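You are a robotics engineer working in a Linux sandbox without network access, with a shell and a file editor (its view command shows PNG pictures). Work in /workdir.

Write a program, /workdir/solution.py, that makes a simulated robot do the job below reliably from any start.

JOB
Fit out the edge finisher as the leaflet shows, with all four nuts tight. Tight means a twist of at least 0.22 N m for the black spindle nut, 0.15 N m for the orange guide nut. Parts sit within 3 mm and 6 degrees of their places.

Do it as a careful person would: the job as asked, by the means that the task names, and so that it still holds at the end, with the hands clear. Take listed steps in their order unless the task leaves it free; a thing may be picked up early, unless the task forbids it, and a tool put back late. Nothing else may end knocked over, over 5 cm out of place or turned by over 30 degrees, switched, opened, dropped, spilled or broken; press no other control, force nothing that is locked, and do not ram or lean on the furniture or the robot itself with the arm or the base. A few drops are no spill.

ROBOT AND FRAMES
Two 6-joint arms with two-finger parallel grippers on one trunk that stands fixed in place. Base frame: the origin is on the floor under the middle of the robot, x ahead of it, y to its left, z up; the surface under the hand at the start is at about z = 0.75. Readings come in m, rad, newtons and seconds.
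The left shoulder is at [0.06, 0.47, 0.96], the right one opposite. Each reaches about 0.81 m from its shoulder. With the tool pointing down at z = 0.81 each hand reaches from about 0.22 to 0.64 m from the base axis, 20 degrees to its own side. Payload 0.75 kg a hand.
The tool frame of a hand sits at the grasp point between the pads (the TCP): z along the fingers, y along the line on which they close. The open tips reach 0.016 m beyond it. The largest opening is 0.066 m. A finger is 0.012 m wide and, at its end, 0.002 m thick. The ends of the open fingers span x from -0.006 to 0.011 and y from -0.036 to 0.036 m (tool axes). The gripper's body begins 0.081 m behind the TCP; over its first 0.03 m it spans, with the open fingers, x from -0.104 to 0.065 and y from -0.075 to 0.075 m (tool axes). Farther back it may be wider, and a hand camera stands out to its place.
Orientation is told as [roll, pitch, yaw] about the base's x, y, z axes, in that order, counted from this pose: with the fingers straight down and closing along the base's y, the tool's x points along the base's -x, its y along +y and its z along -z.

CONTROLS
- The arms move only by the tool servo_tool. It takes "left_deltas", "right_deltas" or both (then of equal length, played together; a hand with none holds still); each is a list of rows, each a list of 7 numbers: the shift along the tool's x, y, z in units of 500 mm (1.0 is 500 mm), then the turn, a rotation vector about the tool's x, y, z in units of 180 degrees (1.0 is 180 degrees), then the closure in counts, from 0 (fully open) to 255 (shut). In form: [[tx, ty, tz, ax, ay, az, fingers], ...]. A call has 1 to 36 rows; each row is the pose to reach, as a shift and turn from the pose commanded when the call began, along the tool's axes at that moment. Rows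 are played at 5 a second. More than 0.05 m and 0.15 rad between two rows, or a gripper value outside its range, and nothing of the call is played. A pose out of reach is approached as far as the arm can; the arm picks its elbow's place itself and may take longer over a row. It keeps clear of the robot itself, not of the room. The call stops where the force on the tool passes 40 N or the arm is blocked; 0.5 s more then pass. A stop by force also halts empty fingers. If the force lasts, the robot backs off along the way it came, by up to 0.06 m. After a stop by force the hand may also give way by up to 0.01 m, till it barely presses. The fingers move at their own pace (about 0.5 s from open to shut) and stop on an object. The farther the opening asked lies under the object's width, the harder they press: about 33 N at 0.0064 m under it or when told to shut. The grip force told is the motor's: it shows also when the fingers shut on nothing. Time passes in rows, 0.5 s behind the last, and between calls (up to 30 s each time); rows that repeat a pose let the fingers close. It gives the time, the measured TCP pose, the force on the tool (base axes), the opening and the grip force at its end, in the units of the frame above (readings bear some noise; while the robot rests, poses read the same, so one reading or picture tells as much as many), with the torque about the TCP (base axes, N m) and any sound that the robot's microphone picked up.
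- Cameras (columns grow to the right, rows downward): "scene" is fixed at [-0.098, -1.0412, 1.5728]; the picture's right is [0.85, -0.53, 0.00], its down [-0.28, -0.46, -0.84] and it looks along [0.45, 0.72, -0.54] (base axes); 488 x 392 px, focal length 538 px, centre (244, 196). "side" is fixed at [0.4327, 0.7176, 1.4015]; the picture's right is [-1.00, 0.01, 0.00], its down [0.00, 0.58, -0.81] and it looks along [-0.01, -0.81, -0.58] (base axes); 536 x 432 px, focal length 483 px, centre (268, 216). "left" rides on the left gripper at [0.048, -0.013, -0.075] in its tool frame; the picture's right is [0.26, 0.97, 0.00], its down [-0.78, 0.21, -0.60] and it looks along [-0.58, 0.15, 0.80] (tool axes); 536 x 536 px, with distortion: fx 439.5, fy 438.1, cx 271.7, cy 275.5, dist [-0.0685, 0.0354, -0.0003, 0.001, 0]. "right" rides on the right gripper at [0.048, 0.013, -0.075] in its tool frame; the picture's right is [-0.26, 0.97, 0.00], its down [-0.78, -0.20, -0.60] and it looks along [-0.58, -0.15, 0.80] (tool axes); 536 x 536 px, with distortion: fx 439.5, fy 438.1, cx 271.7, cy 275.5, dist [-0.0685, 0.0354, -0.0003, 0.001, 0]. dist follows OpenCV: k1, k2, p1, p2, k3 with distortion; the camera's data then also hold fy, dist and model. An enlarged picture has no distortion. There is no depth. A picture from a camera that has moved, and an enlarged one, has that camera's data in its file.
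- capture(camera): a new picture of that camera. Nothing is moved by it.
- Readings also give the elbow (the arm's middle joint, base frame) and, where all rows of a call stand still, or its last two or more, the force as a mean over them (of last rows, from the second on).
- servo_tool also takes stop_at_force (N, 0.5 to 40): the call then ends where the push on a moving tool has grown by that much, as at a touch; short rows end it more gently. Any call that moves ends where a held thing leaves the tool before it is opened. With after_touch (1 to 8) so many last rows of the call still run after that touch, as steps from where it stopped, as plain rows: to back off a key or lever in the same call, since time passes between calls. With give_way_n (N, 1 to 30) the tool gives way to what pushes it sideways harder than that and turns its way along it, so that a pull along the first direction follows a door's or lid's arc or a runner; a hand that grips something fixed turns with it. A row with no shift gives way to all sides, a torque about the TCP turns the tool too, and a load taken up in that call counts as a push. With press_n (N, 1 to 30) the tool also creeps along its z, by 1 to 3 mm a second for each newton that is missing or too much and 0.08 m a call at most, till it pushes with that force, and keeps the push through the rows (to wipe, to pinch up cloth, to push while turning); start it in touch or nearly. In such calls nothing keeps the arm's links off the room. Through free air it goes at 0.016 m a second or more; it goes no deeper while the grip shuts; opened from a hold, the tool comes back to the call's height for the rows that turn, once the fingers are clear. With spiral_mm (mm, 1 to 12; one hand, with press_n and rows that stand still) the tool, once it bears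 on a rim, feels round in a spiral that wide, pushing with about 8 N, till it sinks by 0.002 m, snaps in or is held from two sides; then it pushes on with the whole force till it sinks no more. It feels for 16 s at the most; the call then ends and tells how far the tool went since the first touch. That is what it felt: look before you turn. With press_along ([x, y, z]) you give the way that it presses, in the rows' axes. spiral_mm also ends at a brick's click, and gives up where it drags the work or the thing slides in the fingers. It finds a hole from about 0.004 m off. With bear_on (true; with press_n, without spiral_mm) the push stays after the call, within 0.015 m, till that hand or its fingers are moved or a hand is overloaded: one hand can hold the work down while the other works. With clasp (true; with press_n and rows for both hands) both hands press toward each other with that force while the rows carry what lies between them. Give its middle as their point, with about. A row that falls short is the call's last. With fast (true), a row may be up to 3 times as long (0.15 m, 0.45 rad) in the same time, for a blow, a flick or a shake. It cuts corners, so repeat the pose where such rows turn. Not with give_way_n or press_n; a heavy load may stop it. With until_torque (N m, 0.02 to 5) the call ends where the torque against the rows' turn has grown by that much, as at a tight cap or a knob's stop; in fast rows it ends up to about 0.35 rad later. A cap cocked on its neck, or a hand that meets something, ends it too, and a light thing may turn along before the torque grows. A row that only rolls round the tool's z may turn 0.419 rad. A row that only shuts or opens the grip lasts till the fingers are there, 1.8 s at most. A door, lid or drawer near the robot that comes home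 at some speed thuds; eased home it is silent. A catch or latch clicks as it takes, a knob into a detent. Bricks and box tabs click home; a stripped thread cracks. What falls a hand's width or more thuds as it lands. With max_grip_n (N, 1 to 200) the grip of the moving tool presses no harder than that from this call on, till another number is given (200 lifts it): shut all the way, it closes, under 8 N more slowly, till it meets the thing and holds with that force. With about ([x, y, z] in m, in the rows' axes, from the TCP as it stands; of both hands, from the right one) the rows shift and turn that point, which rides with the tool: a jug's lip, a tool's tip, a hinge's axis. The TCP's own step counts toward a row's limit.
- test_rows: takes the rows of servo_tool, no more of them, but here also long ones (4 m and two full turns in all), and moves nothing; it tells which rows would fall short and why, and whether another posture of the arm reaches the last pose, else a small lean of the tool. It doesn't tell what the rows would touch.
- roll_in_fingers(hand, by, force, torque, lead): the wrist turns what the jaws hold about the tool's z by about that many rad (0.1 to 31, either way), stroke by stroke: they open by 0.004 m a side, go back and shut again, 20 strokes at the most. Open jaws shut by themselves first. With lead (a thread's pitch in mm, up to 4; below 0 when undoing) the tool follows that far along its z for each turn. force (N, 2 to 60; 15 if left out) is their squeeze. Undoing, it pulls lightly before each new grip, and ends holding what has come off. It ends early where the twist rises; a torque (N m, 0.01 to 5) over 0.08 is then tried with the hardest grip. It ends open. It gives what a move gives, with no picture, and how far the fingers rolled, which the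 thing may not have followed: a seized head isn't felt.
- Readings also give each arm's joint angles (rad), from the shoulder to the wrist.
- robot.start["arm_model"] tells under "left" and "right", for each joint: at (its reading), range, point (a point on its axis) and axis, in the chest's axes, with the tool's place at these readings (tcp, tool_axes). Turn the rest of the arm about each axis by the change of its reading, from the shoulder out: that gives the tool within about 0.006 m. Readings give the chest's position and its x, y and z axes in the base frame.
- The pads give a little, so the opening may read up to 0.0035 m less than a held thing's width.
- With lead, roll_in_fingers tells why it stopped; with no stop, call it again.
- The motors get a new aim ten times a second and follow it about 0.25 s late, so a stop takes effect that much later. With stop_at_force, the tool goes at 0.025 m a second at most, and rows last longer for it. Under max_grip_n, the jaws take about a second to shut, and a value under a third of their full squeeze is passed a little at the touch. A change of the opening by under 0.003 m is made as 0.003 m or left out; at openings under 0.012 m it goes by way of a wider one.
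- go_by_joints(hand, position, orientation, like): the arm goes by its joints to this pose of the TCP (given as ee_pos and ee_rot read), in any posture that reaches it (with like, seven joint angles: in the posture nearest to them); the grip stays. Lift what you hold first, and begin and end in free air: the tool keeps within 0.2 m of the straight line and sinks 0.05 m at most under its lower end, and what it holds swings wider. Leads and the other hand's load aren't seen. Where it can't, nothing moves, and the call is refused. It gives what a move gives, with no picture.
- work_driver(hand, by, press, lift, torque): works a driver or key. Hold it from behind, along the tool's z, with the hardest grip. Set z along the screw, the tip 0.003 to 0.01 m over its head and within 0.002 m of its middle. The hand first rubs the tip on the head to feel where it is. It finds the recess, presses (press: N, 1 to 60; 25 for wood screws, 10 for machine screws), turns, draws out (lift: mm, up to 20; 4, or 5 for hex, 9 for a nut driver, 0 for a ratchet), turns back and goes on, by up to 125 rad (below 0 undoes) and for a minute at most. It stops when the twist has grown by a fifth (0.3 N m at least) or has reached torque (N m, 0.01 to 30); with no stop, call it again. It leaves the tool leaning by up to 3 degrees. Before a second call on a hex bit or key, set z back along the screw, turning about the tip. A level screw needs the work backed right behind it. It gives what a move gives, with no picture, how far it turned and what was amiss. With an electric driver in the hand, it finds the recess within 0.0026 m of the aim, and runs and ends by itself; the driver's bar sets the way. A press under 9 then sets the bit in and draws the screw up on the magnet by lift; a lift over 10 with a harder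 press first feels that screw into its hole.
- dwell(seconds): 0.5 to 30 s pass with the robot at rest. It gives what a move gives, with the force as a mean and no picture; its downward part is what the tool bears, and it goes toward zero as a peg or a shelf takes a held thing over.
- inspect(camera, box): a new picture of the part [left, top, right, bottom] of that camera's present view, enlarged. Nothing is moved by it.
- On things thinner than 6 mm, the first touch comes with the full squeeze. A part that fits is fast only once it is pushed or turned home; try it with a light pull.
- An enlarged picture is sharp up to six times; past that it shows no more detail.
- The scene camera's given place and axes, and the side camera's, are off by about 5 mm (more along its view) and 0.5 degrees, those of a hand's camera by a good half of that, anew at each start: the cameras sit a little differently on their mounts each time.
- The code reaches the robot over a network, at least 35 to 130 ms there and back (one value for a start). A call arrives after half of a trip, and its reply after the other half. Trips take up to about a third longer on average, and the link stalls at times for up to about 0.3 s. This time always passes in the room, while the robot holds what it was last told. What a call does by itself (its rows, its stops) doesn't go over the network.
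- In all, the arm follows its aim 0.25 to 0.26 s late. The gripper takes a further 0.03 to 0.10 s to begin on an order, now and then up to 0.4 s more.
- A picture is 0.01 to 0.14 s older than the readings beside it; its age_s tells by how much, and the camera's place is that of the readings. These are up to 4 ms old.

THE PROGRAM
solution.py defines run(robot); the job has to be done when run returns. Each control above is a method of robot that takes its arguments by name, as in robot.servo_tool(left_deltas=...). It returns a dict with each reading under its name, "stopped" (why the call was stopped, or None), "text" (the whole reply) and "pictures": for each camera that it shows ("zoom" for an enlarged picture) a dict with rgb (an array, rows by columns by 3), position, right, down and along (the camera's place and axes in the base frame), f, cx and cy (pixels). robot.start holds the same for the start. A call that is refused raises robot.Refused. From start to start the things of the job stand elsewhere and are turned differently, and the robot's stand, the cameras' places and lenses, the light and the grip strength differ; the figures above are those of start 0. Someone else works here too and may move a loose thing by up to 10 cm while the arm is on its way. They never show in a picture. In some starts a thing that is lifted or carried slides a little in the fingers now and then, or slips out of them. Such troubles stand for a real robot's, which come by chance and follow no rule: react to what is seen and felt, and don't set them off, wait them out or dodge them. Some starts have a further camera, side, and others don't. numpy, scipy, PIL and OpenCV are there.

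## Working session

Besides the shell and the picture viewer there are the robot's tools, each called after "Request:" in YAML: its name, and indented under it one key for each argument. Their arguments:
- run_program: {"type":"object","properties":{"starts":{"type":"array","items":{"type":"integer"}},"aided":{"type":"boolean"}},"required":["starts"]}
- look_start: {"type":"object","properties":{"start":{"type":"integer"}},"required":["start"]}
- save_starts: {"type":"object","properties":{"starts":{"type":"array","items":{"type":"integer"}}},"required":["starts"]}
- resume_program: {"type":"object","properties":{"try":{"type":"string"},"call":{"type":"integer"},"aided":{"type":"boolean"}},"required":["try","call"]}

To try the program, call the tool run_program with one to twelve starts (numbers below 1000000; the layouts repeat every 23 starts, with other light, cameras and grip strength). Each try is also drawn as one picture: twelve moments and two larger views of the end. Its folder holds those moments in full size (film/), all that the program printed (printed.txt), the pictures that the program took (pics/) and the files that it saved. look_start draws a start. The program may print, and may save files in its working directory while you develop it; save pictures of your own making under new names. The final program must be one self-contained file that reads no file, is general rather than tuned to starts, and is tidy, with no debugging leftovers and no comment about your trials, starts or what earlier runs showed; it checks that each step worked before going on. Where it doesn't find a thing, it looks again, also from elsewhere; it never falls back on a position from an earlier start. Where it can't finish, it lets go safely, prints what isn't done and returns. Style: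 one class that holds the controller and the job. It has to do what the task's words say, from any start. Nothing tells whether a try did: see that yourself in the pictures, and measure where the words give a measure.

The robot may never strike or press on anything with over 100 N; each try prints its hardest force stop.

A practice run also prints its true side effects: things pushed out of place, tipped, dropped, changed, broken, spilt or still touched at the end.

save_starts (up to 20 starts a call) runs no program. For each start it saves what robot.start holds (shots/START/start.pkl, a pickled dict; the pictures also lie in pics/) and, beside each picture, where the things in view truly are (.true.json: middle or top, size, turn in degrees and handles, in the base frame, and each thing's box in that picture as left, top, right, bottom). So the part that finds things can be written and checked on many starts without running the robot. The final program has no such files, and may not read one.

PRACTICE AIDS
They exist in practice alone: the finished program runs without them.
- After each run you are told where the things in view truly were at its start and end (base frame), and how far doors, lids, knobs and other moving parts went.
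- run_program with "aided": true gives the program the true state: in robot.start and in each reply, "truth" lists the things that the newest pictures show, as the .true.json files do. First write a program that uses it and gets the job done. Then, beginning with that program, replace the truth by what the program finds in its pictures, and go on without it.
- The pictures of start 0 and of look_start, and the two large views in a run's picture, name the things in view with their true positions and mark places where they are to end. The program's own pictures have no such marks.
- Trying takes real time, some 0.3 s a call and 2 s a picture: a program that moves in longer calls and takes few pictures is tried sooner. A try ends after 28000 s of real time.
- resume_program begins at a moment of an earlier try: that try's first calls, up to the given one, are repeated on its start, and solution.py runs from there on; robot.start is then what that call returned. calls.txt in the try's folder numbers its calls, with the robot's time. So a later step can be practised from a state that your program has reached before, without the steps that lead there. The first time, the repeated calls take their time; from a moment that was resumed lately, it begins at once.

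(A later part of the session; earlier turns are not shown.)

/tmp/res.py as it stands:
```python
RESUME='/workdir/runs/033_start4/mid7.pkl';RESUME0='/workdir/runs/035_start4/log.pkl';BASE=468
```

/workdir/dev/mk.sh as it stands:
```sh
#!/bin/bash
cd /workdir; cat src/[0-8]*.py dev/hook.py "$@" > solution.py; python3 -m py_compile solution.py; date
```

```bash
cd /workdir && cat src/50_hands.py src/60_job.py
```

```text
    # -------------------------------------------------------------------------------------- handling

    def measure(self, hand, kind, guess, spread, reach, depth=0.0):
        """Fit a part, at about this pose in the world, in a close picture. Tells its pose and how well it fits."""
        shape = PARTS[kind]
        guess = self.arm[hand].tip @ inverse(self.tip_pose(hand)) @ guess
        if kind == "guide":
            view = self.look(hand)
        else:
            view = self.look_closely(hand, apply(guess, UP * 0.7 * shape.height), 1.2 * shape.radius + 0.3 * shape.height + reach)
        fit = self.fit_part(view, kind, guess, spread, reach, depth)
        return view.camera @ fit.pose, fit.share

    def lookout(self, hand, part, grasp):
        """Go to where the hand's camera has a part's top in view, if possible straight above this grasp."""
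        arm, picture = self.arm[hand], self.robot.start["pictures"][hand]
        width = OPEN * (1 - arm.closure / 255)
        view = SimpleNamespace(picture=picture, rgb=picture["rgb"], hand=hand)
        view.blocked = self.finger_mask(view, width)
        near = self.machine @ part.place @ grasp
        top = apply(self.machine @ part.place, UP * PARTS[part.kind].height)
        ahead = heading(top - arm.shoulder)
        above = [shifted(near, UP * (top[2] + rise - near[2, 3])) for rise in (15, 30, 50, 80)]
        aside = [self.viewpoint(hand, top, ahead + swing, lean, top[2] + rise)
                 for rise in (50, 100, 160) for lean in (0, 0.25, 0.5) for swing in np.arange(-2.1, 2.2, 0.35)]
        best, relief = (-np.inf, None), self.relief()
        for tips, detour in ((above, 0), (aside, 0.15)):
            tips = np.array([self.within_reach(arm, tip) for tip in tips])
            for tip in tips[self.clearance(relief, tips, self.hand_points(hand, width)) > 4]:
                camera = tip @ inverse(arm.tip)
                shows = self.showing(view, part, camera) * (2.5 if part.kind == "guide" else 1)
                score = min(shows, 0.7) - np.linalg.norm(camera[:3, 3] - top) / 1500 - detour
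                best = max(best, (score, tip), key=lambda pair: pair[0])
            if best[0] > 0.45:
                break
        if best[1] is None:
            raise Setback(f"the {part.kind} cannot be looked at")
        self.travel(hand, best[1])
        self.call("dwell", seconds=0.5)

    def locate(self, hand, part, grasp):
        """Look closely at a loose part and correct its place. Tells by how much."""
        self.lookout(hand, part, grasp)
        found, share = self.measure(hand, part.kind, self.machine @ part.place, self.doubt(part.kind, 4), 7)
        if share < 0.4:
            raise Setback(f"the {part.kind} is no longer where it was")
        before, part.place = part.place, levelled(inverse(self.machine) @ found, part.place[2, 3])
        return np.linalg.norm((part.place - before)[:2, 3])

    def lower_round(self, hand, part, grasp):
        """Bring the open fingers down round a part."""
        tip = self.machine @ part.place @ grasp
        above = shifted(tip, UP * max(PARTS[part.kind].height - grasp[2, 3] + 8, 13))
        self.travel(hand, above)
        self.settle(hand, above, level=1.2, height=3, angle=0.015)
        self.move(hand, [shifted(tip, UP * 2)], 5)
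        error = self.settle(hand, tip, level=0.8, height=1.2, angle=0.05)
        if np.abs(error).max() > 3.5:
            raise Setback(f"the fingers do not get down round the {part.kind}")

    def rise(self, hand, by):
        self.move(hand, [shifted(self.tip_pose(hand), UP * by)], 8)

    def grips(self, hand, kind):
        return -5 < self.opening(hand) - 2 * PARTS[kind].radius < 2.5

    def pick_up(self, hand, part, grasp):
        arm = self.arm[hand]
        self.lower_round(hand, part, grasp)
        self.set_opening(hand, 0, max_grip_n=SQUEEZE.get(part.kind, 200))
        if not self.grips(hand, part.kind):
            self.set_opening(hand, 2 * (PARTS[part.kind].radius + SLACK))
            raise Setback(f"the fingers missed the {part.kind}")
        arm.held = SimpleNamespace(kind=part.kind, pose=inverse(self.tip_pose(hand)) @ self.machine @ part.place)
        self.loose = [other for other in self.loose if other is not part]
        self.rise(hand, 25)
        self.check_hold(hand)

    def check_hold(self, hand):
        """Make sure that the hand still has its part, and see how that sits in the fingers."""
        held = self.arm[hand].held
        if not self.grips(hand, held.kind):
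            raise Setback(f"the {held.kind} slipped out of the fingers")
        for reach, tilt in ((3, 0.02), (8, 0.1)):
            found, share = self.measure(hand, held.kind, self.tip_pose(hand) @ held.pose,
                                        [reach, reach, reach, 0.02, tilt, self.doubt(held.kind, 1)[5]], reach, reach - 1)
            if share > 0.45:
                held.pose = inverse(self.tip_pose(hand)) @ found
                return
        raise Setback(f"it does not show how the {held.kind} sits in the fingers")

    def held_place(self, hand):
        return inverse(self.machine) @ self.tip_pose(hand) @ self.arm[hand].held.pose

    def let_go(self, hand, width):
        """Open the fingers. Tells the part as it stands then."""
        arm = self.arm[hand]
        part = SimpleNamespace(kind=arm.held.kind, place=self.held_place(hand))
        self.set_opening(hand, width)
        arm.held = None
        return part

    def set_down(self, way):
        """Put the held part on the table."""
        hand, held = way.hand, self.arm[way.hand].held
        goal = self.machine @ way.place
        self.travel(hand, shifted(goal, UP * 20) @ inverse(held.pose))
        self.check_hold(hand)
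        self.settle(hand, shifted(goal, UP * 8) @ inverse(held.pose), held.pose[:3, 3], level=2, height=2)
        self.sink(hand, goal[:3, 3] - UP, held.pose[:3, 3], push=7)
        part = self.let_go(hand, way.width)
        part.place = levelled(part.place, way.place[2, 3])
        self.loose.append(part)
        self.rise(hand, PARTS[part.kind].height - way.grasp[2, 3] + 15)

    def sight_machine(self, hand):
        """The machine's pose as it shows from where the hand is now."""
        view = self.look(hand)
        fit = self.fit_edges(view, self.machine_edges, inverse(view.camera) @ self.machine, [0.5] * 3 + [0.001] * 3, 9)
        return view.camera @ fit.pose if fit.share > 0.5 and fit.support > 30 else self.machine

    def insert(self, way, step):
        """Lower the held part onto its post or into its socket, and let it go there."""
        hand, held = way.hand, self.arm[way.hand].held
        top = SITES[step.site][3]
        self.travel(hand, self.machine @ levelled(way.place, top + 13) @ inverse(held.pose))
        for miss in ((0, 0), (0, 0), (1.5, 0), (-1.5, 0), (0, 1.5), (0, -1.5)):
            self.settle(hand, self.machine @ levelled(way.place, top + 8) @ inverse(held.pose), held.pose[:3, 3], level=1, height=2)
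            self.check_hold(hand)
            mouth = self.sight_machine(hand) @ levelled(way.place, top) @ pose(None, (*miss, 0))
            self.settle(hand, shifted(mouth, UP * 3) @ inverse(held.pose), held.pose[:3, 3], level=0.45, height=1.2)
            if 7 - self.sink(hand, mouth[:3, 3] - UP * 7, held.pose[:3, 3]) > (1.8 if step.kind in PITCH else 4):
                break
            self.rise(hand, 8)
        else:
            raise Setback(f"the {step.kind} does not go on the {step.site}")
        if step.kind in PITCH:
            self.start_thread(hand)
        else:
            self.slide_down(hand, way.place[2, 3] + 1)
        self.let_go(hand, way.width)
        height = way.place[2, 3] if step.kind in PITCH else step.seat
        self.fitted.append(SimpleNamespace(kind=step.kind, place=levelled(way.place, height), way=way))
        self.rise(hand, PARTS[step.kind].height - way.grasp[2, 3] + 12)

    def slide_down(self, hand, height):
        """Lower the held part along the post or the socket that guides it."""
        place, point = self.held_place(hand), self.arm[hand].held.pose[:3, 3]
        if place[2, 3] > height + 12:
            self.follow(hand, [shifted(self.tip_pose(hand), UP * (height + 5 - place[2, 3]))], pace=6, free=False)
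        self.sink(hand, apply(self.machine, (*self.held_place(hand)[:2, 3], height)), point, push=7)

    def gauge(self, hand, part):
        """How far above its place a part on the machine stands, or None if it does not show there."""
        found, share = self.measure(hand, part.kind, self.machine @ part.place, [1, 1, 3, 0.005, 0.005, self.doubt(part.kind, 1)[5]], 3, 4)
        offset = (inverse(self.machine) @ found - part.place)[:3, 3]
        return offset[2] if share > 0.42 and np.linalg.norm(offset[:2]) < 3 else None

    # ------------------------------------------------------------------------------------------ nuts

    def round_nut(self, place, grasp, yaws, lead=0.0):
        """The poses of the fingers as they go round a nut's axis, sinking by lead for each turn."""
        return np.array([self.machine @ pose(turn(UP * yaw), place[:3, 3] + UP * lead * (yaw - yaws[0]) / (2 * np.pi)) @ grasp
                         for yaw in yaws])

    def start_thread(self, hand):
        """Give the held nut its first turn, with a light push."""
        held, place = self.arm[hand].held, self.held_place(hand)
        tips = self.round_nut(shifted(place, -2 * UP), inverse(held.pose), heading(place[:, 0]) - np.arange(0.1, 2.4, 0.1))
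        count = np.r_[np.isfinite(self.rate(hand, held.kind, tips, self.relief(), 0)[0]), False].argmin()
        if count:
            self.follow(hand, tips[:count], free=False, until_torque=0.2)

    def nut_yaw(self, way):
        """How far the fingers have gone round the nut."""
        middle = way.yaws.mean()
        return middle + wrap(heading((inverse(self.machine) @ self.tip_pose(way.hand) @ inverse(way.grasp))[:, 0]) - middle)

    def grip_nut(self, way, nut, seat, force):
        """Open the fingers, take them back round the nut, see how high it stands and grip it again."""
        hand = way.hand
        self.set_opening(hand, 2 * PARTS[nut.kind].radius + 12)
        back = self.round_nut(nut.place, way.grasp, np.r_[way.yaws[way.yaws > self.nut_yaw(way)][::-1], way.yaws[0]])
        self.move(hand, back, 40)
        self.settle(hand, back[-1], level=0.7, height=1.5, angle=0.03)
        above = self.gauge(hand, nut)
        if above is None:
            raise Setback(f"the {nut.kind} does not show on its thread")
        height = nut.place[2, 3] + above
        nut.place[2, 3] = max(nut.place[2, 3] + 0.6 * above, seat)
        self.set_opening(hand, 0, max_grip_n=force)
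        if not self.grips(hand, nut.kind):
            raise Setback(f"the fingers missed the {nut.kind}")
        return height - seat

    def tighten(self, step):
        """Run the nut down stroke by stroke with a light grip, then pull it tight."""
        nut, pitch = self.fitted[-1], PITCH[step.kind]
        way = self.plan_strokes(nut, step.seat)
        self.ask_opening(way.hand, 2 * PARTS[nut.kind].radius + 12)
        self.lower_round(way.hand, SimpleNamespace(kind=nut.kind, place=pose(turn(UP * way.yaws[0]), nut.place[:3, 3])), way.grasp)
        turned, idle = 0.0, 0.0
        while turned < 2 * np.pi * ((SITES[step.site][3] - step.seat) / pitch + 2):
            gap = self.grip_nut(way, nut, step.seat, 12)
            stopped = self.follow(way.hand, self.round_nut(nut.place, way.grasp, way.yaws, pitch), free=False, until_torque=0.1)
            stroke = way.yaws[0] - self.nut_yaw(way)
            turned += max(stroke, 0.5)
            idle = idle + stroke if gap < 0.5 else 0.0
            nut.place[2, 3] = max(nut.place[2, 3] - pitch * stroke / (2 * np.pi), step.seat)
            if nut.place[2, 3] < step.seat + 1.5 and (stopped or idle > 5) and self.pull_tight(way, nut, step.seat):
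                self.set_opening(way.hand, 2 * PARTS[nut.kind].radius + 12)
                self.rise(way.hand, 30)
                return
        raise Setback(f"the {step.kind} on the {step.site} does not get tight")

    def pull_tight(self, way, nut, seat):
        """Turn on by small steps with a firm grip. Tells whether the twist has shown the nut tight."""
        self.grip_nut(way, nut, seat, TIGHTENING_GRIP)
        tight, resisted = 0, 0
        for count, tip in enumerate(self.round_nut(nut.place, way.grasp, np.arange(way.yaws[0], way.yaws[-1], -0.03))):
            self.follow(way.hand, [tip], free=False)
            twist = -np.dot(self.reading[way.hand + "_torque"], self.read_tool(way.hand)[:3, 2])
            tight += twist > TWIST[nut.kind]
            resisted += twist > 0.4 * TWIST[nut.kind]
            if tight >= 3 or count > 15 + 10 * resisted:
                break
        return tight >= 3

    # ------------------------------------------------------------------------------------------- job

    def fit(self, step):
        """Bring the next part to its place, by way of the table if one grasp will not do."""
        for _ in range(6):
            plan = self.plan(step)
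            hand, grasp = plan.source.hand, plan.source.grasp
            plan.part.place = plan.source.place
            self.ask_opening(hand, plan.source.width)
            if self.locate(hand, plan.part, grasp) > 3:
                continue
            self.pick_up(hand, plan.part, grasp)
            if plan.final:
                return self.insert(plan.goal, step)
            self.set_down(plan.goal)
        raise Setback(f"the {step.kind} does not get to the {step.site}")

    def check_seat(self, step):
        """See that the part fitted last sits where it belongs."""
        part = self.fitted[-1]
        self.lookout(part.way.hand, part, part.way.grasp)
        above = self.gauge(part.way.hand, part)
        if above is None or above > 2.8:
            raise Setback(f"the {step.kind} does not sit at its place on the {step.site}")

    def put_aside(self, hand):
        """Set the held part down on a free spot of the table."""
        held, relief = self.arm[hand].held, self.relief()
        ways = [way for spot in self.free_spots(held.kind, relief)
                for way in self.berths(held.kind, spot, relief, grasps=[(inverse(held.pose), 0)]) if way.hand == hand]
        if not any(np.isfinite(way.cost) for way in ways):
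            raise Setback(f"there is no room to set the {held.kind} down")
        self.set_down(min(ways, key=lambda way: way.cost))

    def clear_hands(self):
        """Empty both hands and take them out of the way."""
        for hand, arm in self.arm.items():
            if arm.held and not self.grips(hand, arm.held.kind):
                arm.held = None
            if arm.held:
                self.put_aside(hand)
            elif self.reading[hand + "_grasp_force"] > 3:
                self.set_opening(hand, self.opening(hand) + 2 * SLACK)
        for hand, arm in self.arm.items():
            if not arm.parked:
                self.park(hand)

    def recover(self, index):
        """After a setback, look anew where the parts are, also the one that was thought to be fitted."""
        self.clear_hands()
        doubtful = self.fitted[index:]
        del self.fitted[index:]
        if STEPS[index].kind in self.survey():
            self.fitted += doubtful

    def do_step(self, index):
        step = STEPS[index]
        for attempt in range(ATTEMPTS):
            try:
                if attempt:
                    self.recover(index)
                if len(self.fitted) == index:
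                    self.fit(step)
                return self.tighten(step) if step.kind in PITCH else self.check_seat(step)
            except Setback as setback:
                print(f"Setback: {setback}.")
        raise Setback(f"the {step.kind} could not be fitted to the {step.site}")

    def get_ready(self):
        for hand in HANDS:
            self.park(hand)
        self.find_machine()
        for hand in HANDS:
            self.learn_arm(hand)
        self.survey()
```

```bash
cd /workdir && cat src/40_room.py src/45_plan.py src/35_survey.py src/30_parts.py
```

```text
    # ---------------------------------------------------------------------------- room for the hands

    def footprint(self, place, size):
        """The map's cells under a round thing of this radius, or under a box of these half sizes."""
        cells = lattice([np.linalg.norm(size) + 1] * 2, 1.0) + np.rint(place[:2, 3])
        offsets = (cells - place[:2, 3]) @ place[:2, :2]
        inside = (np.abs(offsets) <= size).all(1) if np.ndim(size) else np.linalg.norm(offsets, axis=1) <= size
        return self.cells(cells[inside])

    @staticmethod
    def cells(points):
        index = np.clip(np.rint(points[..., :2]) + MAP, 0, np.multiply(MAP, 2)).astype(int)
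        return index[..., 0], index[..., 1]

    def relief(self, without=None):
        """A map, with cells of 1 mm, of how high things stand in the machine's frame."""
        things = [(pose(), BODY, 0), (pose(None, (*SWITCH[:2], 0)), SWITCH[2:4], SWITCH[4])]
        things += [(pose(None, (x, y, 0)), (size, size) if site == "square socket" else size, top)
                   for site, (x, y, size, top) in SITES.items() if site != "studs"]
        for part in self.fitted + self.loose:
            if part is not without:
                radius, height = PARTS[part.kind][:2]
                size = {"wax": (radius, radius), "guide": (GUIDE_HALF_LENGTH, radius)}.get(part.kind, radius)
                things.append((part.place, size, part.place[2, 3] + height))
        heights = self.clutter.copy()
        for place, size, top in things:
            cells = self.footprint(place, size)
            heights[cells] = np.maximum(heights[cells], top)
        return heights

    def hand_points(self, hand, width):
        """Points on the fingers, the rail, the camera, the housing across from it and the wrist, in the tip frame."""
        points = []
        for side in (1, -1):
            for rise in (0, 3, 7, 12, 17, 22, 27, 32, 37, 42, 47, 52, 58, 64, 72, 80):
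                corners = self.finger_corners(width, side, min(rise, 66)) - UP * max(rise - 66, 0)
                points += [corners, (corners + np.roll(corners, 1, 0)) / 2]
        points += [lattice((26, 78, 0), 13) + (-2, 0, -89), lattice((39, 78, 0), 13) + (-6, 0, -125),
                   lattice((10, 10, 10), 10) + (46, -13 * self.arm[hand].side, -96),
                   lattice((26, 26, 0), 13) + (-88, 0, -110), lattice((0, 26, 13), 13) + (-120, 0, -140),
                   lattice((45, 45, 0), 15) + (-4, 0, -165), lattice((45, 45, 0), 15) + (-4, 0, -215)]
        return np.vstack(points)

    def clearance(self, relief, tips, points):
        """For each pose of the fingers, how far to the side these points stay from all that is as high as they."""
        relative = (inverse(self.machine) @ tips).astype("f4")
        spots = points.astype("f4") @ relative[:, :3, :3].transpose(0, 2, 1) + relative[:, None, :3, 3]
        caution = -0.04 * points[:, 2]
        rows, columns = self.cells(spots)
        top, left = max(rows.min() - 25, 0), max(columns.min() - 25, 0)
        patch = relief[top:rows.max() + 25, left:columns.max() + 25]
        levels = np.unique(patch)
        room = [cv2.distanceTransform((patch < level).astype("u1"), cv2.DIST_L2, 5) for level in [*levels, np.inf]]
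        above = np.searchsorted(levels, spots[..., 2] - caution)
        return np.minimum(np.array(room)[above, rows - top, columns - left] - caution, 20).min(1)

    def strain(self, hand, tips):
        """How awkward poses of the fingers are for the arm: infinite where it cannot take them."""
        arm = self.arm[hand]
        wrist = self.stretch(arm, tips)
        distance = np.linalg.norm(wrist, axis=-1)
        roll = np.abs(self.roll(hand, tips))
        possible = (distance < REACH - 2) & (distance > 200) & (roll < 2.5) & (self.room_to_trunk(tips) > 1)
        return np.where(possible, (np.maximum(distance - 570, 0) / 16) ** 2 + (roll / 1.7) ** 2, np.inf)

    def roll(self, hand, tips):
        """How far the hand is turned away from the way the arm points."""
        wrist = self.stretch(self.arm[hand], tips)
        return wrap(np.arctan2(-tips[..., 0, 1], tips[..., 1, 1]) - np.arctan2(wrist[..., 1], wrist[..., 0]))

    def travel(self, hand, goal, exactly=True):
        """Go up, across and down to a pose, as high as the things on the way ask for; unless exactly, stay that high."""
        arm = self.arm[hand]
        for other in HANDS:
            if other != hand and not self.arm[other].parked:
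                self.park(other)
        start = self.tip_pose(hand)
        if np.linalg.norm((goal - start)[:2, 3]) < 10 and np.linalg.norm(difference(start, goal)[3:]) < 0.08:
            return self.move(hand, [goal], 15)
        swing = (self.roll(hand, goal) + heading(self.stretch(arm, goal))
                 - self.roll(hand, start) - heading(self.stretch(arm, start)))
        unswung = pose(turn(-UP * swing) @ goal[:3, :3], goal[:3, 3])
        step = difference(start, unswung)
        count = int(max(np.linalg.norm((goal - start)[:2, 3]) / 30, (abs(swing) + np.linalg.norm(step[3:])) / 0.11)) + 2
        path = [between(start, unswung, share) for share in np.linspace(0, 1, count)]
        path = [pose(turn(UP * swing * k / (count - 1)) @ tip[:3, :3], tip[:3, 3]) for k, tip in enumerate(path)]

        points = self.hand_points(hand, OPEN)
        if arm.held:
            rims = [arc(centre, radius, 0, 0, 2 * np.pi, 8)[0] for centre, radius, *_ in self.cylinders(arm.held.kind, pose())]
            points = np.vstack([points, apply(arm.held.pose, np.vstack(rims))])
        floor = np.maximum(cv2.dilate(self.relief(), np.ones((37, 37), "u1")), 0) + 14
        heights = []
        for tip in path:
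            for _ in range(3):
                spots = apply(inverse(self.machine) @ self.within_reach(arm, tip), points)
                tip = shifted(tip, UP * max((floor[self.cells(spots)] - spots[:, 2]).max(), 0))
            heights.append(tip[2, 3])
        apart = np.abs(np.subtract.outer(*[np.arange(count)] * 2))
        heights = (np.array(heights) - 20 * np.maximum(apart - 1, 0)).max(1)
        path = [shifted(tip, UP * (height - tip[2, 3])) for tip, height in zip(path, heights)]

        legs = [(path[:1], 20)] if heights[0] > start[2, 3] + 5 else []
        legs += [(path[1:], 40)] + ([([goal], 15)] if exactly and heights[-1] > goal[2, 3] + 1 else [])
        for tips, pace in legs:
            self.move(hand, tips, pace)

    def move(self, hand, tips, pace):
        """A move through free air."""
        stopped = self.follow(hand, tips, pace)
        if stopped:
            raise Setback(f"the {hand} arm was stopped: {stopped}")

    def park(self, hand):
        arm = self.arm[hand]
        home = pose(attitude(0, 0), arm.shoulder + (220, 0, 60))
        if self.tip_pose(hand)[2, 3] > LOOKOUT_HEIGHT - 60 or self.machine is None:
            self.follow(hand, [home])
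        else:
            arm.parked = True
            self.travel(hand, home)
        arm.parked = True

    # -------------------------------------------------------------------------------------- planning

    @staticmethod
    def grasp(kind, lean, height):
        """The fingers' pose on a part, in its frame."""
        height += 3.4 * abs(np.sin(lean))
        return pose(attitude(0, lean), (min(PARTS[kind].height - height, 12) / 2 * np.tan(lean), 0, height))

    def rate(self, hand, kind, tips, relief, lift):
        """The costs of these poses of the fingers round a part, and the room that they have."""
        cost = (self.strain(hand, tips) + self.strain(hand, pose(None, UP * lift) @ tips)) / 2
        room, possible = np.zeros(cost.shape), np.isfinite(cost)
        if possible.any():
            room[possible] = self.clearance(relief, tips[possible], self.hand_points(hand, 2 * (PARTS[kind].radius + SLACK)))
        return np.where(room > 1.5, cost + (np.maximum(10 - room, 0) / 3) ** 2, np.inf), room

    def berths(self, kind, place, relief, lift=50.0, gaps=(0,), grasps=None):
        """For each hand and grasp, the best way for it to face a part at this place or a small gap above."""
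        count = {"wax": 4, "guide": 2}.get(kind, 36)
        places = np.array([place @ pose(turn(UP * 2 * np.pi * k / count), UP * gap) for gap in gaps for k in range(count)])
        grasps = grasps or [(self.grasp(kind, lean, height), (lean / 0.2) ** 2 / 2 + rank)
                            for lean in LEANS for rank, height in enumerate(GRIPS[kind])]
        tips = self.machine @ places @ np.array([grasp for grasp, _ in grasps])[:, None]
        result = []
        for hand in HANDS:
            costs, rooms = self.rate(hand, kind, tips, relief, lift)
            for (grasp, effort), cost, room in zip(grasps, costs + np.repeat(gaps, count) / 3, rooms):
                k = cost.argmin()
                result.append(SimpleNamespace(hand=hand, grasp=grasp, place=places[k], cost=cost[k] + effort,
                                              width=2 * (PARTS[kind].radius + np.clip(SLACK + 0.6 * (room[k] - 4), SLACK, 9))))
        return result

    def free_spots(self, kind, relief):
        """Some places on the bare table, near the robot, where a part can stand."""
        taken = (relief > -PLATE_HEIGHT).astype("u1")
        if kind == "guide":
            taken = cv2.dilate(taken, np.ones((1, 2 * int(GUIDE_HALF_LENGTH) - 50), "u1"))
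        spots = lattice((90, 400, 0), 10) + (330, 0, TABLE)
        places = apply(inverse(self.machine), spots)
        room = cv2.distanceTransform(1 - taken, cv2.DIST_L2, 5)[self.cells(places)] - PARTS[kind].radius
        score = np.where(room > 16, np.minimum(room, 35) - np.abs(spots[:, 1]) / 10 - spots[:, 0] / 20, -np.inf)
        for _ in range(6):
            best = score.argmax()
            if np.isfinite(score[best]):
                yield pose(turn(UP * np.pi / 2), places[best])
            score[np.linalg.norm(spots - spots[best], axis=1) < 55] = -np.inf

    def plan(self, step):
        """The cheapest move of a part toward its site: straight there, or to where another grasp can take it on."""
        def cheapest(part, sources, goals, further=0.0):
            source, goal = min(zip(sources, goals), key=lambda pair: pair[0].cost + pair[1].cost)
            return SimpleNamespace(part=part, source=source, goal=goal, final=not further, cost=source.cost + goal.cost + further)

        x, y, _, top = SITES[step.site]
        low = top - 4 if step.kind in PITCH else step.seat
        relief = self.relief()
        goals = self.berths(step.kind, pose(turn(UP * np.pi / 2), (x, y, low)), relief, top + 12 - low, (0, 5, 10))
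        sources = [(part, self.berths(part.kind, part.place, self.relief(part))) for part in self.loose if part.kind == step.kind]
        if not sources:
            raise Setback(f"no {step.kind} is to be seen")
        plans = [cheapest(*source, goals) for source in sources]
        if min(plan.cost for plan in plans) > RELAY_COST:
            for spot in self.free_spots(step.kind, relief):
                stops = self.berths(step.kind, spot, relief)
                plans += [cheapest(*source, stops, cheapest(None, stops, goals).cost + RELAY_COST) for source in sources]
        best = min(plans, key=lambda plan: plan.cost)
        if np.isinf(best.cost):
            raise Setback(f"there is no room to take the {step.kind} to its place")
        return best

    def plan_strokes(self, nut, seat):
        """The hand, its grasp and the falling run of yaws that turn a nut farthest in one stroke."""
        relief, options = self.relief(nut), []
        seated = pose(None, (*nut.place[:2, 3], seat))
        for hand, arm in self.arm.items():
            yaws = heading(apply(inverse(self.machine), arm.shoulder) * -1 + seated[:3, 3]) + np.arange(2.4, -2.45, -0.1)
            for lean in (0.0, 0.1, 0.2, 0.3, 0.4, 0.5):
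                grasp = self.grasp(nut.kind, lean, GRIPS[nut.kind][0])
                tips = np.array([self.machine @ seated @ pose(turn(UP * yaw)) @ grasp for yaw in yaws])
                cost, room = self.rate(hand, nut.kind, tips, relief, nut.place[2, 3] - seat)
                good = np.r_[False, (cost < 7) & (room > 4), False]
                for first, last in np.flatnonzero(np.diff(good)).reshape(-1, 2):
                    options.append(SimpleNamespace(hand=hand, grasp=grasp, yaws=yaws[first:last],
                                                   worth=(last - first - 1) * (1 - 1.2 * lean) / (1 + cost[first:last].mean() / 8)))
        if not options:
            raise Setback(f"there is no room to turn the {nut.kind}")
        return max(options, key=lambda option: option.worth)

    # ---------------------------------------------------------------------------------------- survey

    def survey(self):
        """Look over the table, from more and more places, until every part that is still needed is found. Tells what is not."""
        views = []
        for swing, lean, drop in ((0.0, -0.3, 0), (0.3, -0.1, 30), (-0.3, 0.1, 50)):
            for hand, arm in self.arm.items():
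                self.ask_opening(hand, OPEN)
                for x, y, yaw, more in ((-90, 270, 0.4, 0), (-90, 270, 0, 0), (-90, 150, 0, 0), (0, 270, -1, 0),
                                        (-170, 270, -1.5, 0), (-170, 70, -1.5, 0), (170, 270, -1.5, 0.3)):
                    target = apply(self.machine, (x, arm.side * y, -PLATE_HEIGHT))
                    self.travel(hand, self.viewpoint(hand, target, arm.side * (yaw + swing), lean + more, LOOKOUT_HEIGHT - drop),
                                exactly=False)
                    views.append(self.look(hand))
            missing = self.take_stock(views)
            if not missing:
                break
        return missing

    def overhead(self, view, images, height):
        """Maps, with cells of 2 mm, of what these images hold at a height of the machine's frame; where it shows well."""
        size = (MAP[1] + 1, MAP[0] + 1)
        points = np.dstack([*np.meshgrid(*[np.linspace(-half, half, half // 4 + 1) for half in MAP], indexing="ij"),
                            np.full(np.array(MAP) // 4 + 1, height)])
        relative = inverse(view.camera) @ self.machine
        seen, eye = apply(relative, points), inverse(relative)[:3, 3]
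        steep = eye[2] - height > 0.6 * np.linalg.norm(seen, axis=2)
        coarse = np.dstack([self.pixels(view, seen), steep & ~behind_machine(points, eye)]).astype("f4")
        fine = cv2.warpAffine(coarse, np.float32([[4, 0, 0], [0, 4, 0]]), size)
        clear = cv2.remap((~view.blocked).astype("f4"), fine[..., 0], fine[..., 1], cv2.INTER_LINEAR)
        return [sample(image, fine) for image in images], (clear > 0.99) & (fine[..., 2] > 0.7)

    def tints(self, view):
        """The picture's colours counted from that of the table's wood, or None if too little of it shows."""
        logs = np.log(cv2.GaussianBlur(view.rgb, (0, 0), 0.8) + 8)
        tints = np.dstack([logs.mean(2), logs[..., 0] - logs[..., 1], logs[..., 1] - logs[..., 2]])
        (colours,), shows = self.overhead(view, [tints], -PLATE_HEIGHT)
        near = np.s_[MAP[0] // 2 - 120:MAP[0] // 2 + 75:3, MAP[1] // 2 - 170:MAP[1] // 2 + 170:3]
        colours = colours[near][shows[near]]
        if len(colours) < 200:
            return None
        warmth = colours[:, 1:].sum(1)
        return tints - np.median(colours[np.abs(warmth - np.percentile(warmth, 75)) < 0.15], 0)

    def paint(self, pictures, tint, height):
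        """Maps of how many pictures show this colour at a height, and of how many show the place at all."""
        layers = [self.overhead(view, [agreement(tints, tint)], height) for view, tints in pictures]
        return sum(agrees * shows for (agrees,), shows in layers), sum(shows.astype("f4") for _, shows in layers)

    @staticmethod
    def stencil(kind, yaw):
        """Masks of a part's top and of a band round it."""
        shape = PARTS[kind]
        half = (shape.face + (GUIDE_HALF_LENGTH - shape.radius) * (kind == "guide"), shape.face)
        count = round(half[0] / 2 + 7)
        points = np.abs(lattice((2 * count, 2 * count, 0), 2) @ turn(UP * yaw))[:, :2]
        spot = np.linalg.norm(points, axis=1)
        margin = (points - half).max(1) if kind in ("wax", "guide") else spot - shape.face
        top = (margin < -0.5) & ((spot > shape.mouth + 0.5) | (not shape.mouth) | (kind == "guide"))
        return [mask.reshape(2 * count + 1, -1).astype("f4") for mask in (top, (margin > 3) & (margin < 8))]

    def candidates(self, pictures, kind, ground, count):
        """The places on the table or on the plate where the colours look most like this part's top."""
        agreed, seen = self.paint(pictures, TINTS[kind], ground + PARTS[kind].height)
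        agreed, seen = agreed / np.maximum(seen, 1), np.minimum(seen, 1)
        yaws = np.radians({"guide": np.arange(0, 180, 4), "wax": np.arange(0, 90, 15)}.get(kind, [0]))
        scores = []
        for yaw in yaws:
            inside, around = (cv2.filter2D(agreed, -1, mask) / np.maximum(cv2.filter2D(seen, -1, mask), 0.6 * mask.sum())
                              for mask in self.stencil(kind, yaw))
            scores.append(inside - around)
        cells = lattice(MAP, 2.0).reshape(*seen.shape, 2)
        allowed = (np.abs(cells) < BODY).all(2) == (ground == 0)
        for x, y, radius, _ in SITES.values():
            allowed &= np.linalg.norm(cells - (x, y), axis=2) > radius + 5
        which, scores = np.argmax(scores, 0), np.max(scores, 0) * allowed
        for _ in range(count):
            at = np.unravel_index(scores.argmax(), scores.shape)
            if scores[at] > 0.2:
                yield scores[at], pose(turn(UP * yaws[which[at]]), (*cells[at], ground))
            scores[np.linalg.norm(cells - cells[at], axis=2) < 1.5 * PARTS[kind].radius] = 0

    def showing(self, view, part, camera=None):
        """The share of a part's top that shows to the camera of this view, or would from another place."""
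        shape = PARTS[part.kind]
        spots = [centre for centre, *_ in self.cylinders(part.kind, part.place)]
        rim = np.vstack([arc(spot, 0.9 * shape.face, part.place[2, 3] + shape.height + 1.1, 0, 2 * np.pi, 12)[0] for spot in spots])
        relative = inverse(view.camera if camera is None else camera) @ self.machine
        seen, eye = apply(relative, rim), inverse(relative)[:3, 3]
        others = [other for other in self.fitted + self.loose if other is not part]
        return (self.in_sight(view, seen, self.pixels(view, seen)) & ~behind_machine(rim, eye)
                & ~self.behind_parts(rim, eye, others)).mean()

    def confirm(self, part, views):
        """Fit a part's edges in the pictures that show it best. Corrects its place and tells how well they fit."""
        guesses = [(self.showing(view, part), inverse(view.camera) @ self.machine @ part.place, view) for view in views]
        guesses.sort(key=lambda guess: np.linalg.norm(guess[1][:3, 3]) / 500 - guess[0])
        fits = [(self.fit_part(view, part.kind, guess, self.doubt(part.kind, 4), 5), view)
                for shows, guess, view in guesses[:4] if shows > 0.5]
        fits = sorted(fits, key=lambda pair: -pair[0].share)[:2]
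        if not fits:
            return 0.0
        places = [inverse(self.machine) @ view.camera @ fit.pose for fit, view in fits]
        part.place = pose(turn(UP * heading(places[0][:, 0])), [*np.mean(places, 0)[:2, 3], part.place[2, 3]])
        return np.mean([fit.share for fit, _ in fits])

    @staticmethod
    def doubt(kind, sideways):
        """The spread for fitting a part that stands on level ground."""
        return [sideways, sideways, 0.05, 0.001, 0.001, {"wax": 0.05, "guide": 0.015}.get(kind, 0.0002) * sideways]

    def take_stock(self, views):
        """Find the parts that are not yet fitted and map all else that stands about. Tells what is missing."""
        pictures = [(view, tints) for view in views if (tints := self.tints(view)) is not None]
        missing = [step.kind for step in STEPS[len(self.fitted):]]
        self.loose = []
        for ground in (-PLATE_HEIGHT, 0.0):
            found = []
            for kind in sorted(set(missing)):
                for likeness, place in self.candidates(pictures, kind, ground, missing.count(kind) + 3):
                    part = SimpleNamespace(kind=kind, place=place)
                    share = self.confirm(part, views)
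                    part.score = likeness + 2 * share if share > 0.4 else 0
                    found.append(part)
            for part in sorted(found, key=lambda part: -part.score):
                if part.kind in missing and part.score > 1.45 and all(self.apart(part, other) for other in self.loose):
                    self.loose.append(part)
                    missing.remove(part.kind)
        self.map_clutter(pictures)
        return missing

    def apart(self, part, other):
        return all(np.linalg.norm(a[0] - b[0]) > 0.7 * (a[1] + b[1])
                   for a in self.cylinders(part.kind, part.place) for b in self.cylinders(other.kind, other.place))

    def map_clutter(self, pictures):
        """Whatever is not bare table is taken for a low thing or, at the back, for a sheet that leans backward."""
        wood, _ = self.paint(pictures, WOOD, -PLATE_HEIGHT)
        bench, seen = self.paint(pictures, BENCH, -PLATE_HEIGHT)
        bare = cv2.warpAffine(((wood > 0.7) | (bench > 0.8 * seen)).astype("u1"), np.float32([[2, 0, 0], [0, 2, 0]]),
                              self.clutter.shape[::-1], flags=cv2.INTER_NEAREST)
        bare[self.footprint(pose(), np.add(BODY, 4))] = 1
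        for part in self.loose:
            for centre, radius, *_ in self.cylinders(part.kind, part.place):
                bare[self.footprint(pose(None, (*centre, 0)), radius + 5)] = 1
        _, labels, sizes, _ = cv2.connectedComponentsWithStats(cv2.morphologyEx(bare, cv2.MORPH_CLOSE, disc(4)))
        covered = labels != 1 + sizes[1:, cv2.CC_STAT_AREA].argmax()
        large = cv2.morphologyEx(covered.astype("u1"), cv2.MORPH_OPEN, np.ones((45, 45), "u1"))
        depth = np.zeros(large.shape, "f4")
        for row in range(MAP[0] + 100, len(depth)):
            depth[row] = (depth[row - 1] + 1) * large[row]
        heights = np.maximum(np.where(large, 35, 6 * covered), np.minimum(10 * np.ceil(0.21 * depth), 270))
        self.clutter = (heights - PLATE_HEIGHT).astype("f4")

    # ----------------------------------------------------------------------------------------- parts

    @staticmethod
    def part_edges(kind, eye):
        """The edges of a part that show from this place in its frame."""
        shape, middle = PARTS[kind], np.zeros(2)
        if kind in ("wax", "guide"):
            half = (shape.face + (GUIDE_HALF_LENGTH - shape.radius) * (kind == "guide"), shape.face)
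            edges = sum(box_outline(eye, middle, half, 0.3, shape.height - shape.drop, 3 if kind == "guide" else 1.5), [])
            edges += [arc((side * GUIDE_HOLE, 0), shape.mouth, shape.height, 0, 2 * np.pi, 24)
                      for side in (1, -1) if kind == "guide"]
            return gather([(edge, 0) for edge in edges])
        edges = [arc(middle, shape.face, shape.height, 0, 2 * np.pi, 60)]
        bevels = [(shape.rim, shape.drop, 1, 60)] if shape.rim else []
        if shape.mouth:
            edges.append(arc(middle, shape.mouth, shape.height, 0, 2 * np.pi, 30))
            bevels.append((shape.mouth - 0.6, 0.6, -1, 30))
        for radius, drop, sense, count in bevels:
            points, tangents = arc(middle, radius, shape.height - drop, 0, 2 * np.pi, count)
            shows = ((sense * np.cross(tangents, UP) + UP) * (eye - points)).sum(1) > 0
            edges.append((points[shows], tangents[shows]))
        if shape.height > 17:
            foot, first, _, second = cylinder_outline(eye, middle, shape.radius, shape.drop, shape.height - 3, 12)
            edges += [foot, first, second]
        return gather([(edge, 0) for edge in edges])

    def fit_part(self, view, kind, guess, spread, reach=0.0, depth=0.0):
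        """Fit a part to a picture, after a search this far to its sides and along the line of sight."""
        def edges(eye):
            points, tangents, polarity = self.part_edges(kind, eye)
            shows = ~behind_machine(apply(place, points) + 2 * UP, apply(place, eye))
            return points[shows], tangents[shows], polarity[shows]

        place, starts = inverse(self.machine) @ view.camera @ guess, [guess]
        if len(edges(inverse(guess)[:3, 3])[0]) < 20:
            return SimpleNamespace(pose=guess, support=0.0, share=0.0)
        if reach:
            scale = view.picture["f"] / guess[2, 3]
            step = max(1.5 / scale, reach / 18)
            eye = inverse(guess)[:3, 3] - UP * PARTS[kind].height
            starts = []
            for nearer in lattice([depth], 2.0):
                shifts = lattice((reach, reach, 0), step) + nearer * eye / np.linalg.norm(eye)
                starts.append(guess @ pose(None, shifts[self.seek(view, edges, guess, shifts, 0.7 * step * scale).argmax()]))
        return max((self.fit_edges(view, edges, guess, spread, 5, start) for start in starts), key=lambda fit: fit.support)
```

```bash
cd /workdir && cat dev/res.sh dev/x10.py dev/hook.py; grep -n "SAVED\|Setback\|!!\|PLAN\|STROKES" runs/037_start4/o.txt | cut -c1-200 | head -60
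```

```text
#!/bin/bash
# usage: res.sh RUNDIRNAME midN.pkl [experiment file]   (RUNDIRNAME=none for a fresh run)
cd /workdir
X=${3:-dev/x10.py}
if [ "$1" = none ]; then echo "RESUME=None;BASE=0" > /tmp/res.py
else
C=$(grep "SAVED $2 at call" runs/$1/o.txt | tail -1 | awk '{print $NF}')
C=${CALL:-$C}
S=${1##*_start}
L=$(ls -d runs/*_start$S | while read d; do grep -q "^RESUME=None" <(grep "^RESUME=" $d/solution.py 2>/dev/null | tail -1) && [ -f $d/log.pkl ] && echo $d; done | tail -1)
echo "RESUME='/workdir/runs/$1/$2';RESUME0='/workdir/$L/log.pkl';BASE=$C" > /tmp/res.py
cat /tmp/res.py
fi
dev/mk.sh /tmp/res.py $X
_print=print
def print(*a,**k): _print(*a,**(k or dict(file=_F,flush=True)))
def experiment(j,rec):
    trace(j)
    if not RESUME: j.get_ready();SAVE(j)
    for i in range(len(j.fitted),len(STEPS)):
        j.do_step(i)
        SAVE(j,'mid%d.pkl'%len(j.fitted))

import pickle, time, traceback
class Rec:
    def __init__(s,robot):
        s._r=robot; s.start=robot.start; s.Refused=robot.Refused; s.log=[('start',{},robot.start)]; s.truth=robot.start.get('truth')
    def __getattr__(s,n):
        def f(**kw):
            r=getattr(s._r,n)(**kw)
            if r.get('pictures') and 'truth' in r: s.truth=r['truth']
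            s.log.append((n,kw,{k:v for k,v in r.items() if k not in ('pictures','truth')})); return r
        return f
_F=open('o.txt','w')
np.set_printoptions(linewidth=200,suppress=True,precision=2)
def P(*a): print(*a,file=_F,flush=True)
BASE=0;RESUME=None;RESUME0='/workdir/runs/022_start4/log.pkl'
def run(robot):
    rec=Rec(robot)
    if RESUME:
        job=EdgeFinisherJob.__new__(EdgeFinisherJob);job.__dict__.update(pickle.load(open(RESUME,'rb')));job.robot=rec
        job.reading=robot.start if 'left_ee_pos' in robot.start else job.reading
        for h,a in job.arm.items():
            if not hasattr(a,'aim'):
                q=job.read_angles(h);sag,band=job.friction(a,q);a.lead=np.clip((a.lag-sag)/band,-1,1);a.aim=job.aim_for(a,q,a.lead);a.reviews=0
        rec.start=pickle.load(open(RESUME0,'rb'))[0][2];rec.truth=rec.start.get('truth')
    else: job=EdgeFinisherJob(rec)
    try: experiment(job,rec)
    except Exception: P(traceback.format_exc())
    if ERR: P('follow errors mean',np.mean(ERR,0)[:3],'sd',np.std(ERR,0)[:3],len(ERR))
    pickle.dump(rec.log,open('log.pkl','wb'))
    pickle.dump({k:v for k,v in job.__dict__.items() if k!='robot' and not callable(v)},open('state.pkl','wb'))
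NAMES={'steel collar':'collar','sanding drum':'drum','grooved burnisher':'burnisher','brass spacer':'spacer','felt buff':'felt','strap guide':'guide','beeswax stick':'wax','little gum jar':'jar','black spindle nut':'black nut','orange guide nut':'orange nut'}
def setup(j,hands=HANDS):
    for h in HANDS: j.park(h)
    j.find_machine();P('machine',j.machine[:3,3])
    for h in hands: j.learn_arm(h)
    P('machine',j.machine[:3,3],[round(s.misfit) for s in j.sightings])
def T0(rec,kind,near=None):
    c=[t for t in rec.start['truth'] if NAMES.get(t['name'])==kind]
    if near is not None: c.sort(key=lambda t:np.linalg.norm(np.array(t['centre'][:2])*1000-near))
    return np.array([c[0]['centre'][0]*1000,c[0]['centre'][1]*1000,TABLE])
def ST(j,h,tag=''):
    r=j.reading;t=j.tip_pose(h)
    P(tag,'#%d'%(len(j.robot.log)-1),'tip',t[:3,3],'F',r[h+'_ft_force'],'T',r[h+'_torque'],'w %.1f'%j.opening(h),'g',r[h+'_grasp_force'],r.get('stopped') or '',r.get('sound') or '')
def TR(rec,kind,near):
    c=[t for t in rec.truth if NAMES.get(t['name'])==kind]
    c.sort(key=lambda t:np.linalg.norm(np.array(t['centre'][:2])*1000-near[:2]))
    return (c[0]['centre'],c[0]['yaw'],c[0]['tilt']) if c else None
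def overlay(j,view,rel,edges,name,scale=2):
    pts,tan,pol=edges(inverse(rel)[:3,3]);seen,px,n=j.project_edges(view,rel,pts,tan);ok=j.in_sight(view,seen,px)
    im=cv2.resize(view.rgb.astype('u1'),None,fx=scale,fy=scale,interpolation=cv2.INTER_CUBIC)
    for p in px[ok]: cv2.circle(im,tuple(((p+.5)*scale).astype(int).tolist()),1,(0,255,0),-1)
    if name: cv2.imwrite(name,im[...,::-1])
    return im
def SAVE(j,name='mid.pkl'):
    pickle.dump({k:v for k,v in j.__dict__.items() if k!='robot'},open(name,'wb'));P('SAVED',name,'at call',BASE+len(j.robot.log)-1)
def TZ(j,h):
    return float(np.array(j.reading[h+'_torque'])@j.read_tool(h)[:3,2])
def tilt(p): return np.degrees(p[:2,2])
def trace(j):
    """log the main calls"""
    C=EdgeFinisherJob
    def wrapm(name,after):
        f=getattr(C,name)
        def g(s,*a,**k):
            n=len(s.robot.log);r=f(s,*a,**k);after(s,r,len(s.robot.log)-n,*a,**k);return r
        setattr(C,name,g)
    lean=lambda g:np.arctan2(g[0,2],-g[2,2])
    N=lambda s:'#%d'%(BASE+len(s.robot.log)-1)
    wrapm('plan',lambda s,p,n,st:P(N(s),'PLAN',st.kind,st.site,p.source.hand,'lean %.2f z %.1f'%(lean(p.source.grasp),p.source.grasp[2,3]),'from',p.source.place[:2,3].round(),'yaw %.2f w %.0f c %.1f'%(heading(p.source.place[:,0]),p.source.width,p.source.cost),'to',p.goal.place[:3,3].round(),'yaw %.2f c %.1f'%(heading(p.goal.place[:,0]),p.goal.cost),'' if p.final else 'RELAY'))
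    wrapm('plan_strokes',lambda s,w,n,*a:P(N(s),'STROKES',w.hand,'lean %.1f'%lean(w.grasp),w.yaws[[0,-1]]))
    fp=C.fit_part
    def fit_part(s,view,kind,guess,*a):
        f=fp(s,view,kind,guess,*a);s.lastfit=(view,f);return f
    C.fit_part=fit_part
    def meas(s,r,n,h,kind,guess,*a):
        import sys
        who=sys._getframe(2).f_code.co_name;d=difference(guess,r[0]);view,f=s.lastfit;s.lastfit=None
        m=inverse(s.machine)@r[0]
        P(N(s),'  ',who,'d',d[:3].round(1),np.degrees(d[3:]).round(1),'share %.2f'%r[1],'at',m[:3,3].round(1),'tilt',tilt(m).round(1),'w %.1f'%s.opening(h),TR(s.robot,kind,r[0][:3,3]) if s.robot.truth else '')
        if PICS: pickle.dump((view.picture,view.hand,view.camera,s.opening(h),s.machine,kind,inverse(view.camera)@guess,a,f.pose),open('m_%04d.pkl'%(BASE+len(s.robot.log)-1),'wb'))
        if PICS: overlay(s,view,f.pose,lambda e:s.part_edges(kind,e),'o_%04d.jpg'%(BASE+len(s.robot.log)-1),1)
    wrapm('measure',meas)
    wrapm('sight_machine',lambda s,m,n,h:P(N(s),'   sight',(apply(m,s.held_place(h)[:3,3])-apply(s.machine,s.held_place(h)[:3,3])).round(2),np.degrees(difference(s.machine,m)[3:]).round(2)))
    F=lambda s,h:np.round(s.reading[h+'_ft_force']).tolist()
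    wrapm('sink',lambda s,r,n,h,*a,**k:P(N(s),'   sink left %.1f in %d'%(r,n),'F',F(s,h),s.held_place(h)[:3,3].round(1) if s.arm[h].held else ''))
    wrapm('settle',lambda s,r,n,h,*a,**k:(n>13 or VERB) and P(N(s),'   settle',r.round(1),'in',n))
    lg=C.let_go
    def let_go(s,h,w):
        P(N(s),'   let go at',s.held_place(h)[:3,3].round(1),'tilt',tilt(s.held_place(h)).round(1),'F',F(s,h));return lg(s,h,w)
    C.let_go=let_go
    cl=C.call
    def call(s,name,**k):
        r=cl(s,name,**k)
        if r.get('stopped') or r.get('sound'): P(N(s),'   !!',r.get('stopped'),r.get('sound'))
        if name=='servo_tool':
            for h in HANDS:
                if np.linalg.norm(r[h+'_ft_force'])>27: P(N(s),'   !! force',h,r[h+'_ft_force'])
        return r
    C.call=call
    fo=C.follow
    def follow(s,h,*a,**k):
        import sys
        who=sys._getframe(1).f_code.co_name;r=fo(s,h,*a,**k)
        e=(s.tip_pose(h)-s.within_reach(s.arm[h],a[0][-1]))[:3,3];ERR.append((*e,s.read_angles(h)[2],k.get('free',True)))
        if np.abs(e).max()>6 and not r: P(N(s),'   follow off',who,e.round(1),'q2 %.2f'%s.read_angles(h)[2])
        if who in('pull_tight','tighten','start_thread'): P(N(s),'     ',who,'Tz %.2f'%TZ(s,h),'T',s.reading[h+'_torque'],'F',F(s,h),'yaw %.2f'%heading(-s.tip_pose(h)[:,0]),'w %.1f'%s.opening(h))
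        return r
    C.follow=follow
    wrapm('take_stock',lambda s,r,n,v:P(N(s),'STOCK missing',r,'weakest',[(p.kind,round(float(p.score),2)) for p in sorted(s.loose,key=lambda p:p.score)[:3]]))
PICS=True;VERB=False;ERR=[]
1:#468 PLAN felt long spindle right lean 0.50 z 7.6 from [ 253. -219.] yaw 0.35 w 72 c 5.3 to [ 12. -50.  53.] yaw 0.87 c 3.1 
12:SAVED mid8.pkl at call 514
13:#514 PLAN collar short spindle left lean 0.00 z 2.5 from [-223.  306.] yaw -0.00 w 49 c 0.2 to [12. 50. 51.] yaw -0.35 c 1.0 
22:SAVED mid9.pkl at call 567
23:#567 PLAN collar long spindle right lean 0.20 z 3.2 from [  49. -193.] yaw 0.52 w 50 c 0.5 to [ 12. -50.  71.] yaw 0.87 c 0.5 
32:SAVED mid10.pkl at call 608
33:#608 PLAN black nut short spindle left lean 0.10 z 5.3 from [-119.  349.] yaw -0.70 w 49 c 0.2 to [12. 50. 70.] yaw -0.87 c 0.1 
42:#665 STROKES left lean 0.0 [ 1.59 -3.21]
56:#741    !! stopped in row 10 (left hand): the torque grew by the amount asked; the commanded pose is now the measured one None
79:#780    !! stopped in row 3 (left hand): the torque grew by the amount asked; the commanded pose is now the measured one None
133:#834    !! force left [25.1, -21.9, -2.3]
140:#837    !! force left [29.3, -23.6, -4.3]
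147:#840    !! force left [23.2, -17.6, -6.9]
150:#841    !! force left [22.6, -18.5, -8.6]
153:#842    !! stopped in row 2 (left hand): the force on the tool passed its limit at 40 N (the readings are from after the stop); the commanded pose is now the measured one None
155:#843    !! stopped in row 2 (left hand): the force on the tool passed its limit at 40 N (the readings are from after the stop); the commanded pose is now the measured one None
157:#844    !! stopped in row 2 (left hand): the force on the tool passed its limit at 40 N (the readings are from after the stop); the commanded pose is now the measured one None
159:#845    !! force left [27.0, -20.8, 2.9]
163:SAVED mid11.pkl at call 847
164:#847 PLAN black nut long spindle right lean 0.20 z 5.7 from [-110. -281.] yaw 0.70 w 52 c 0.5 to [ 12. -50.  90.] yaw 0.87 c 0.5 
172:#885 STROKES right lean 0.2 [ 2.12 -0.48]
191:#951    !! stopped in row 4 (right hand): the torque grew by the amount asked; the commanded pose is now the measured one None
838:#1684    !! stopped in row 3 (right hand): the torque grew by the amount asked; the commanded pose is now the measured one None
1469:Setback: the black nut on the long spindle does not get tight.
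1473:#2458 STROKES right lean 0.2 [ 2.22 -0.58]
2156:#3240    !! stopped in row 19 (right hand): the torque grew by the amount asked; the commanded pose is now the measured one None
2660:#3794    !! force right [17.8, 21.8, 0.1]
2663:#3795    !! force right [22.3, 27.0, -0.4]
2666:#3796    !! force right [23.1, 25.5, -1.2]
2669:#3797    !! force right [16.9, 22.1, -7.1]
2672:#3798    !! force right [17.1, 23.3, -8.7]
2675:#3799    !! force right [25.1, 30.2, -2.3]
2678:SAVED mid12.pkl at call 3801
2679:#3801 PLAN guide studs right lean 0.00 z 3.5 from [-189. -139.] yaw 1.60 w 42 c 0.1 to [-60.   0.   0.] yaw 1.57 c 2.8 
2688:SAVED mid13.pkl at call 3843
2689:#3843 PLAN orange nut left stud left lean 0.00 z 5.0 from [-90. 218.] yaw -0.70 w 43 c 0.0 to [-60.  95.  22.] yaw -0.87 c 0.0 
2697:#3874 STROKES left lean 0.0 [ 1.55 -3.25]
2713:#3946    !! stopped in row 13 (left hand): the torque grew by the amount asked; the commanded pose is now the measured one None
2769:SAVED mid14.pkl at call 4005
2770:#4005 PLAN orange nut right stud right lean 0.00 z 5.0 from [-136.  -82.] yaw 0.70 w 39 c 0.2 to [-60. -95.  22.] yaw 0.87 c 0.0 
2779:#4034 STROKES right lean 0.0 [ 3.26 -1.54]
3634:Setback: the orange nut on the right stud does not get tight.
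3636:Setback: there is no room to take the orange nut to its place.
3645:    raise Setback(f"the {step.kind} could not be fitted to the {step.site}")
3646:<run_path>.Setback: the orange nut could not be fitted to the right stud
```

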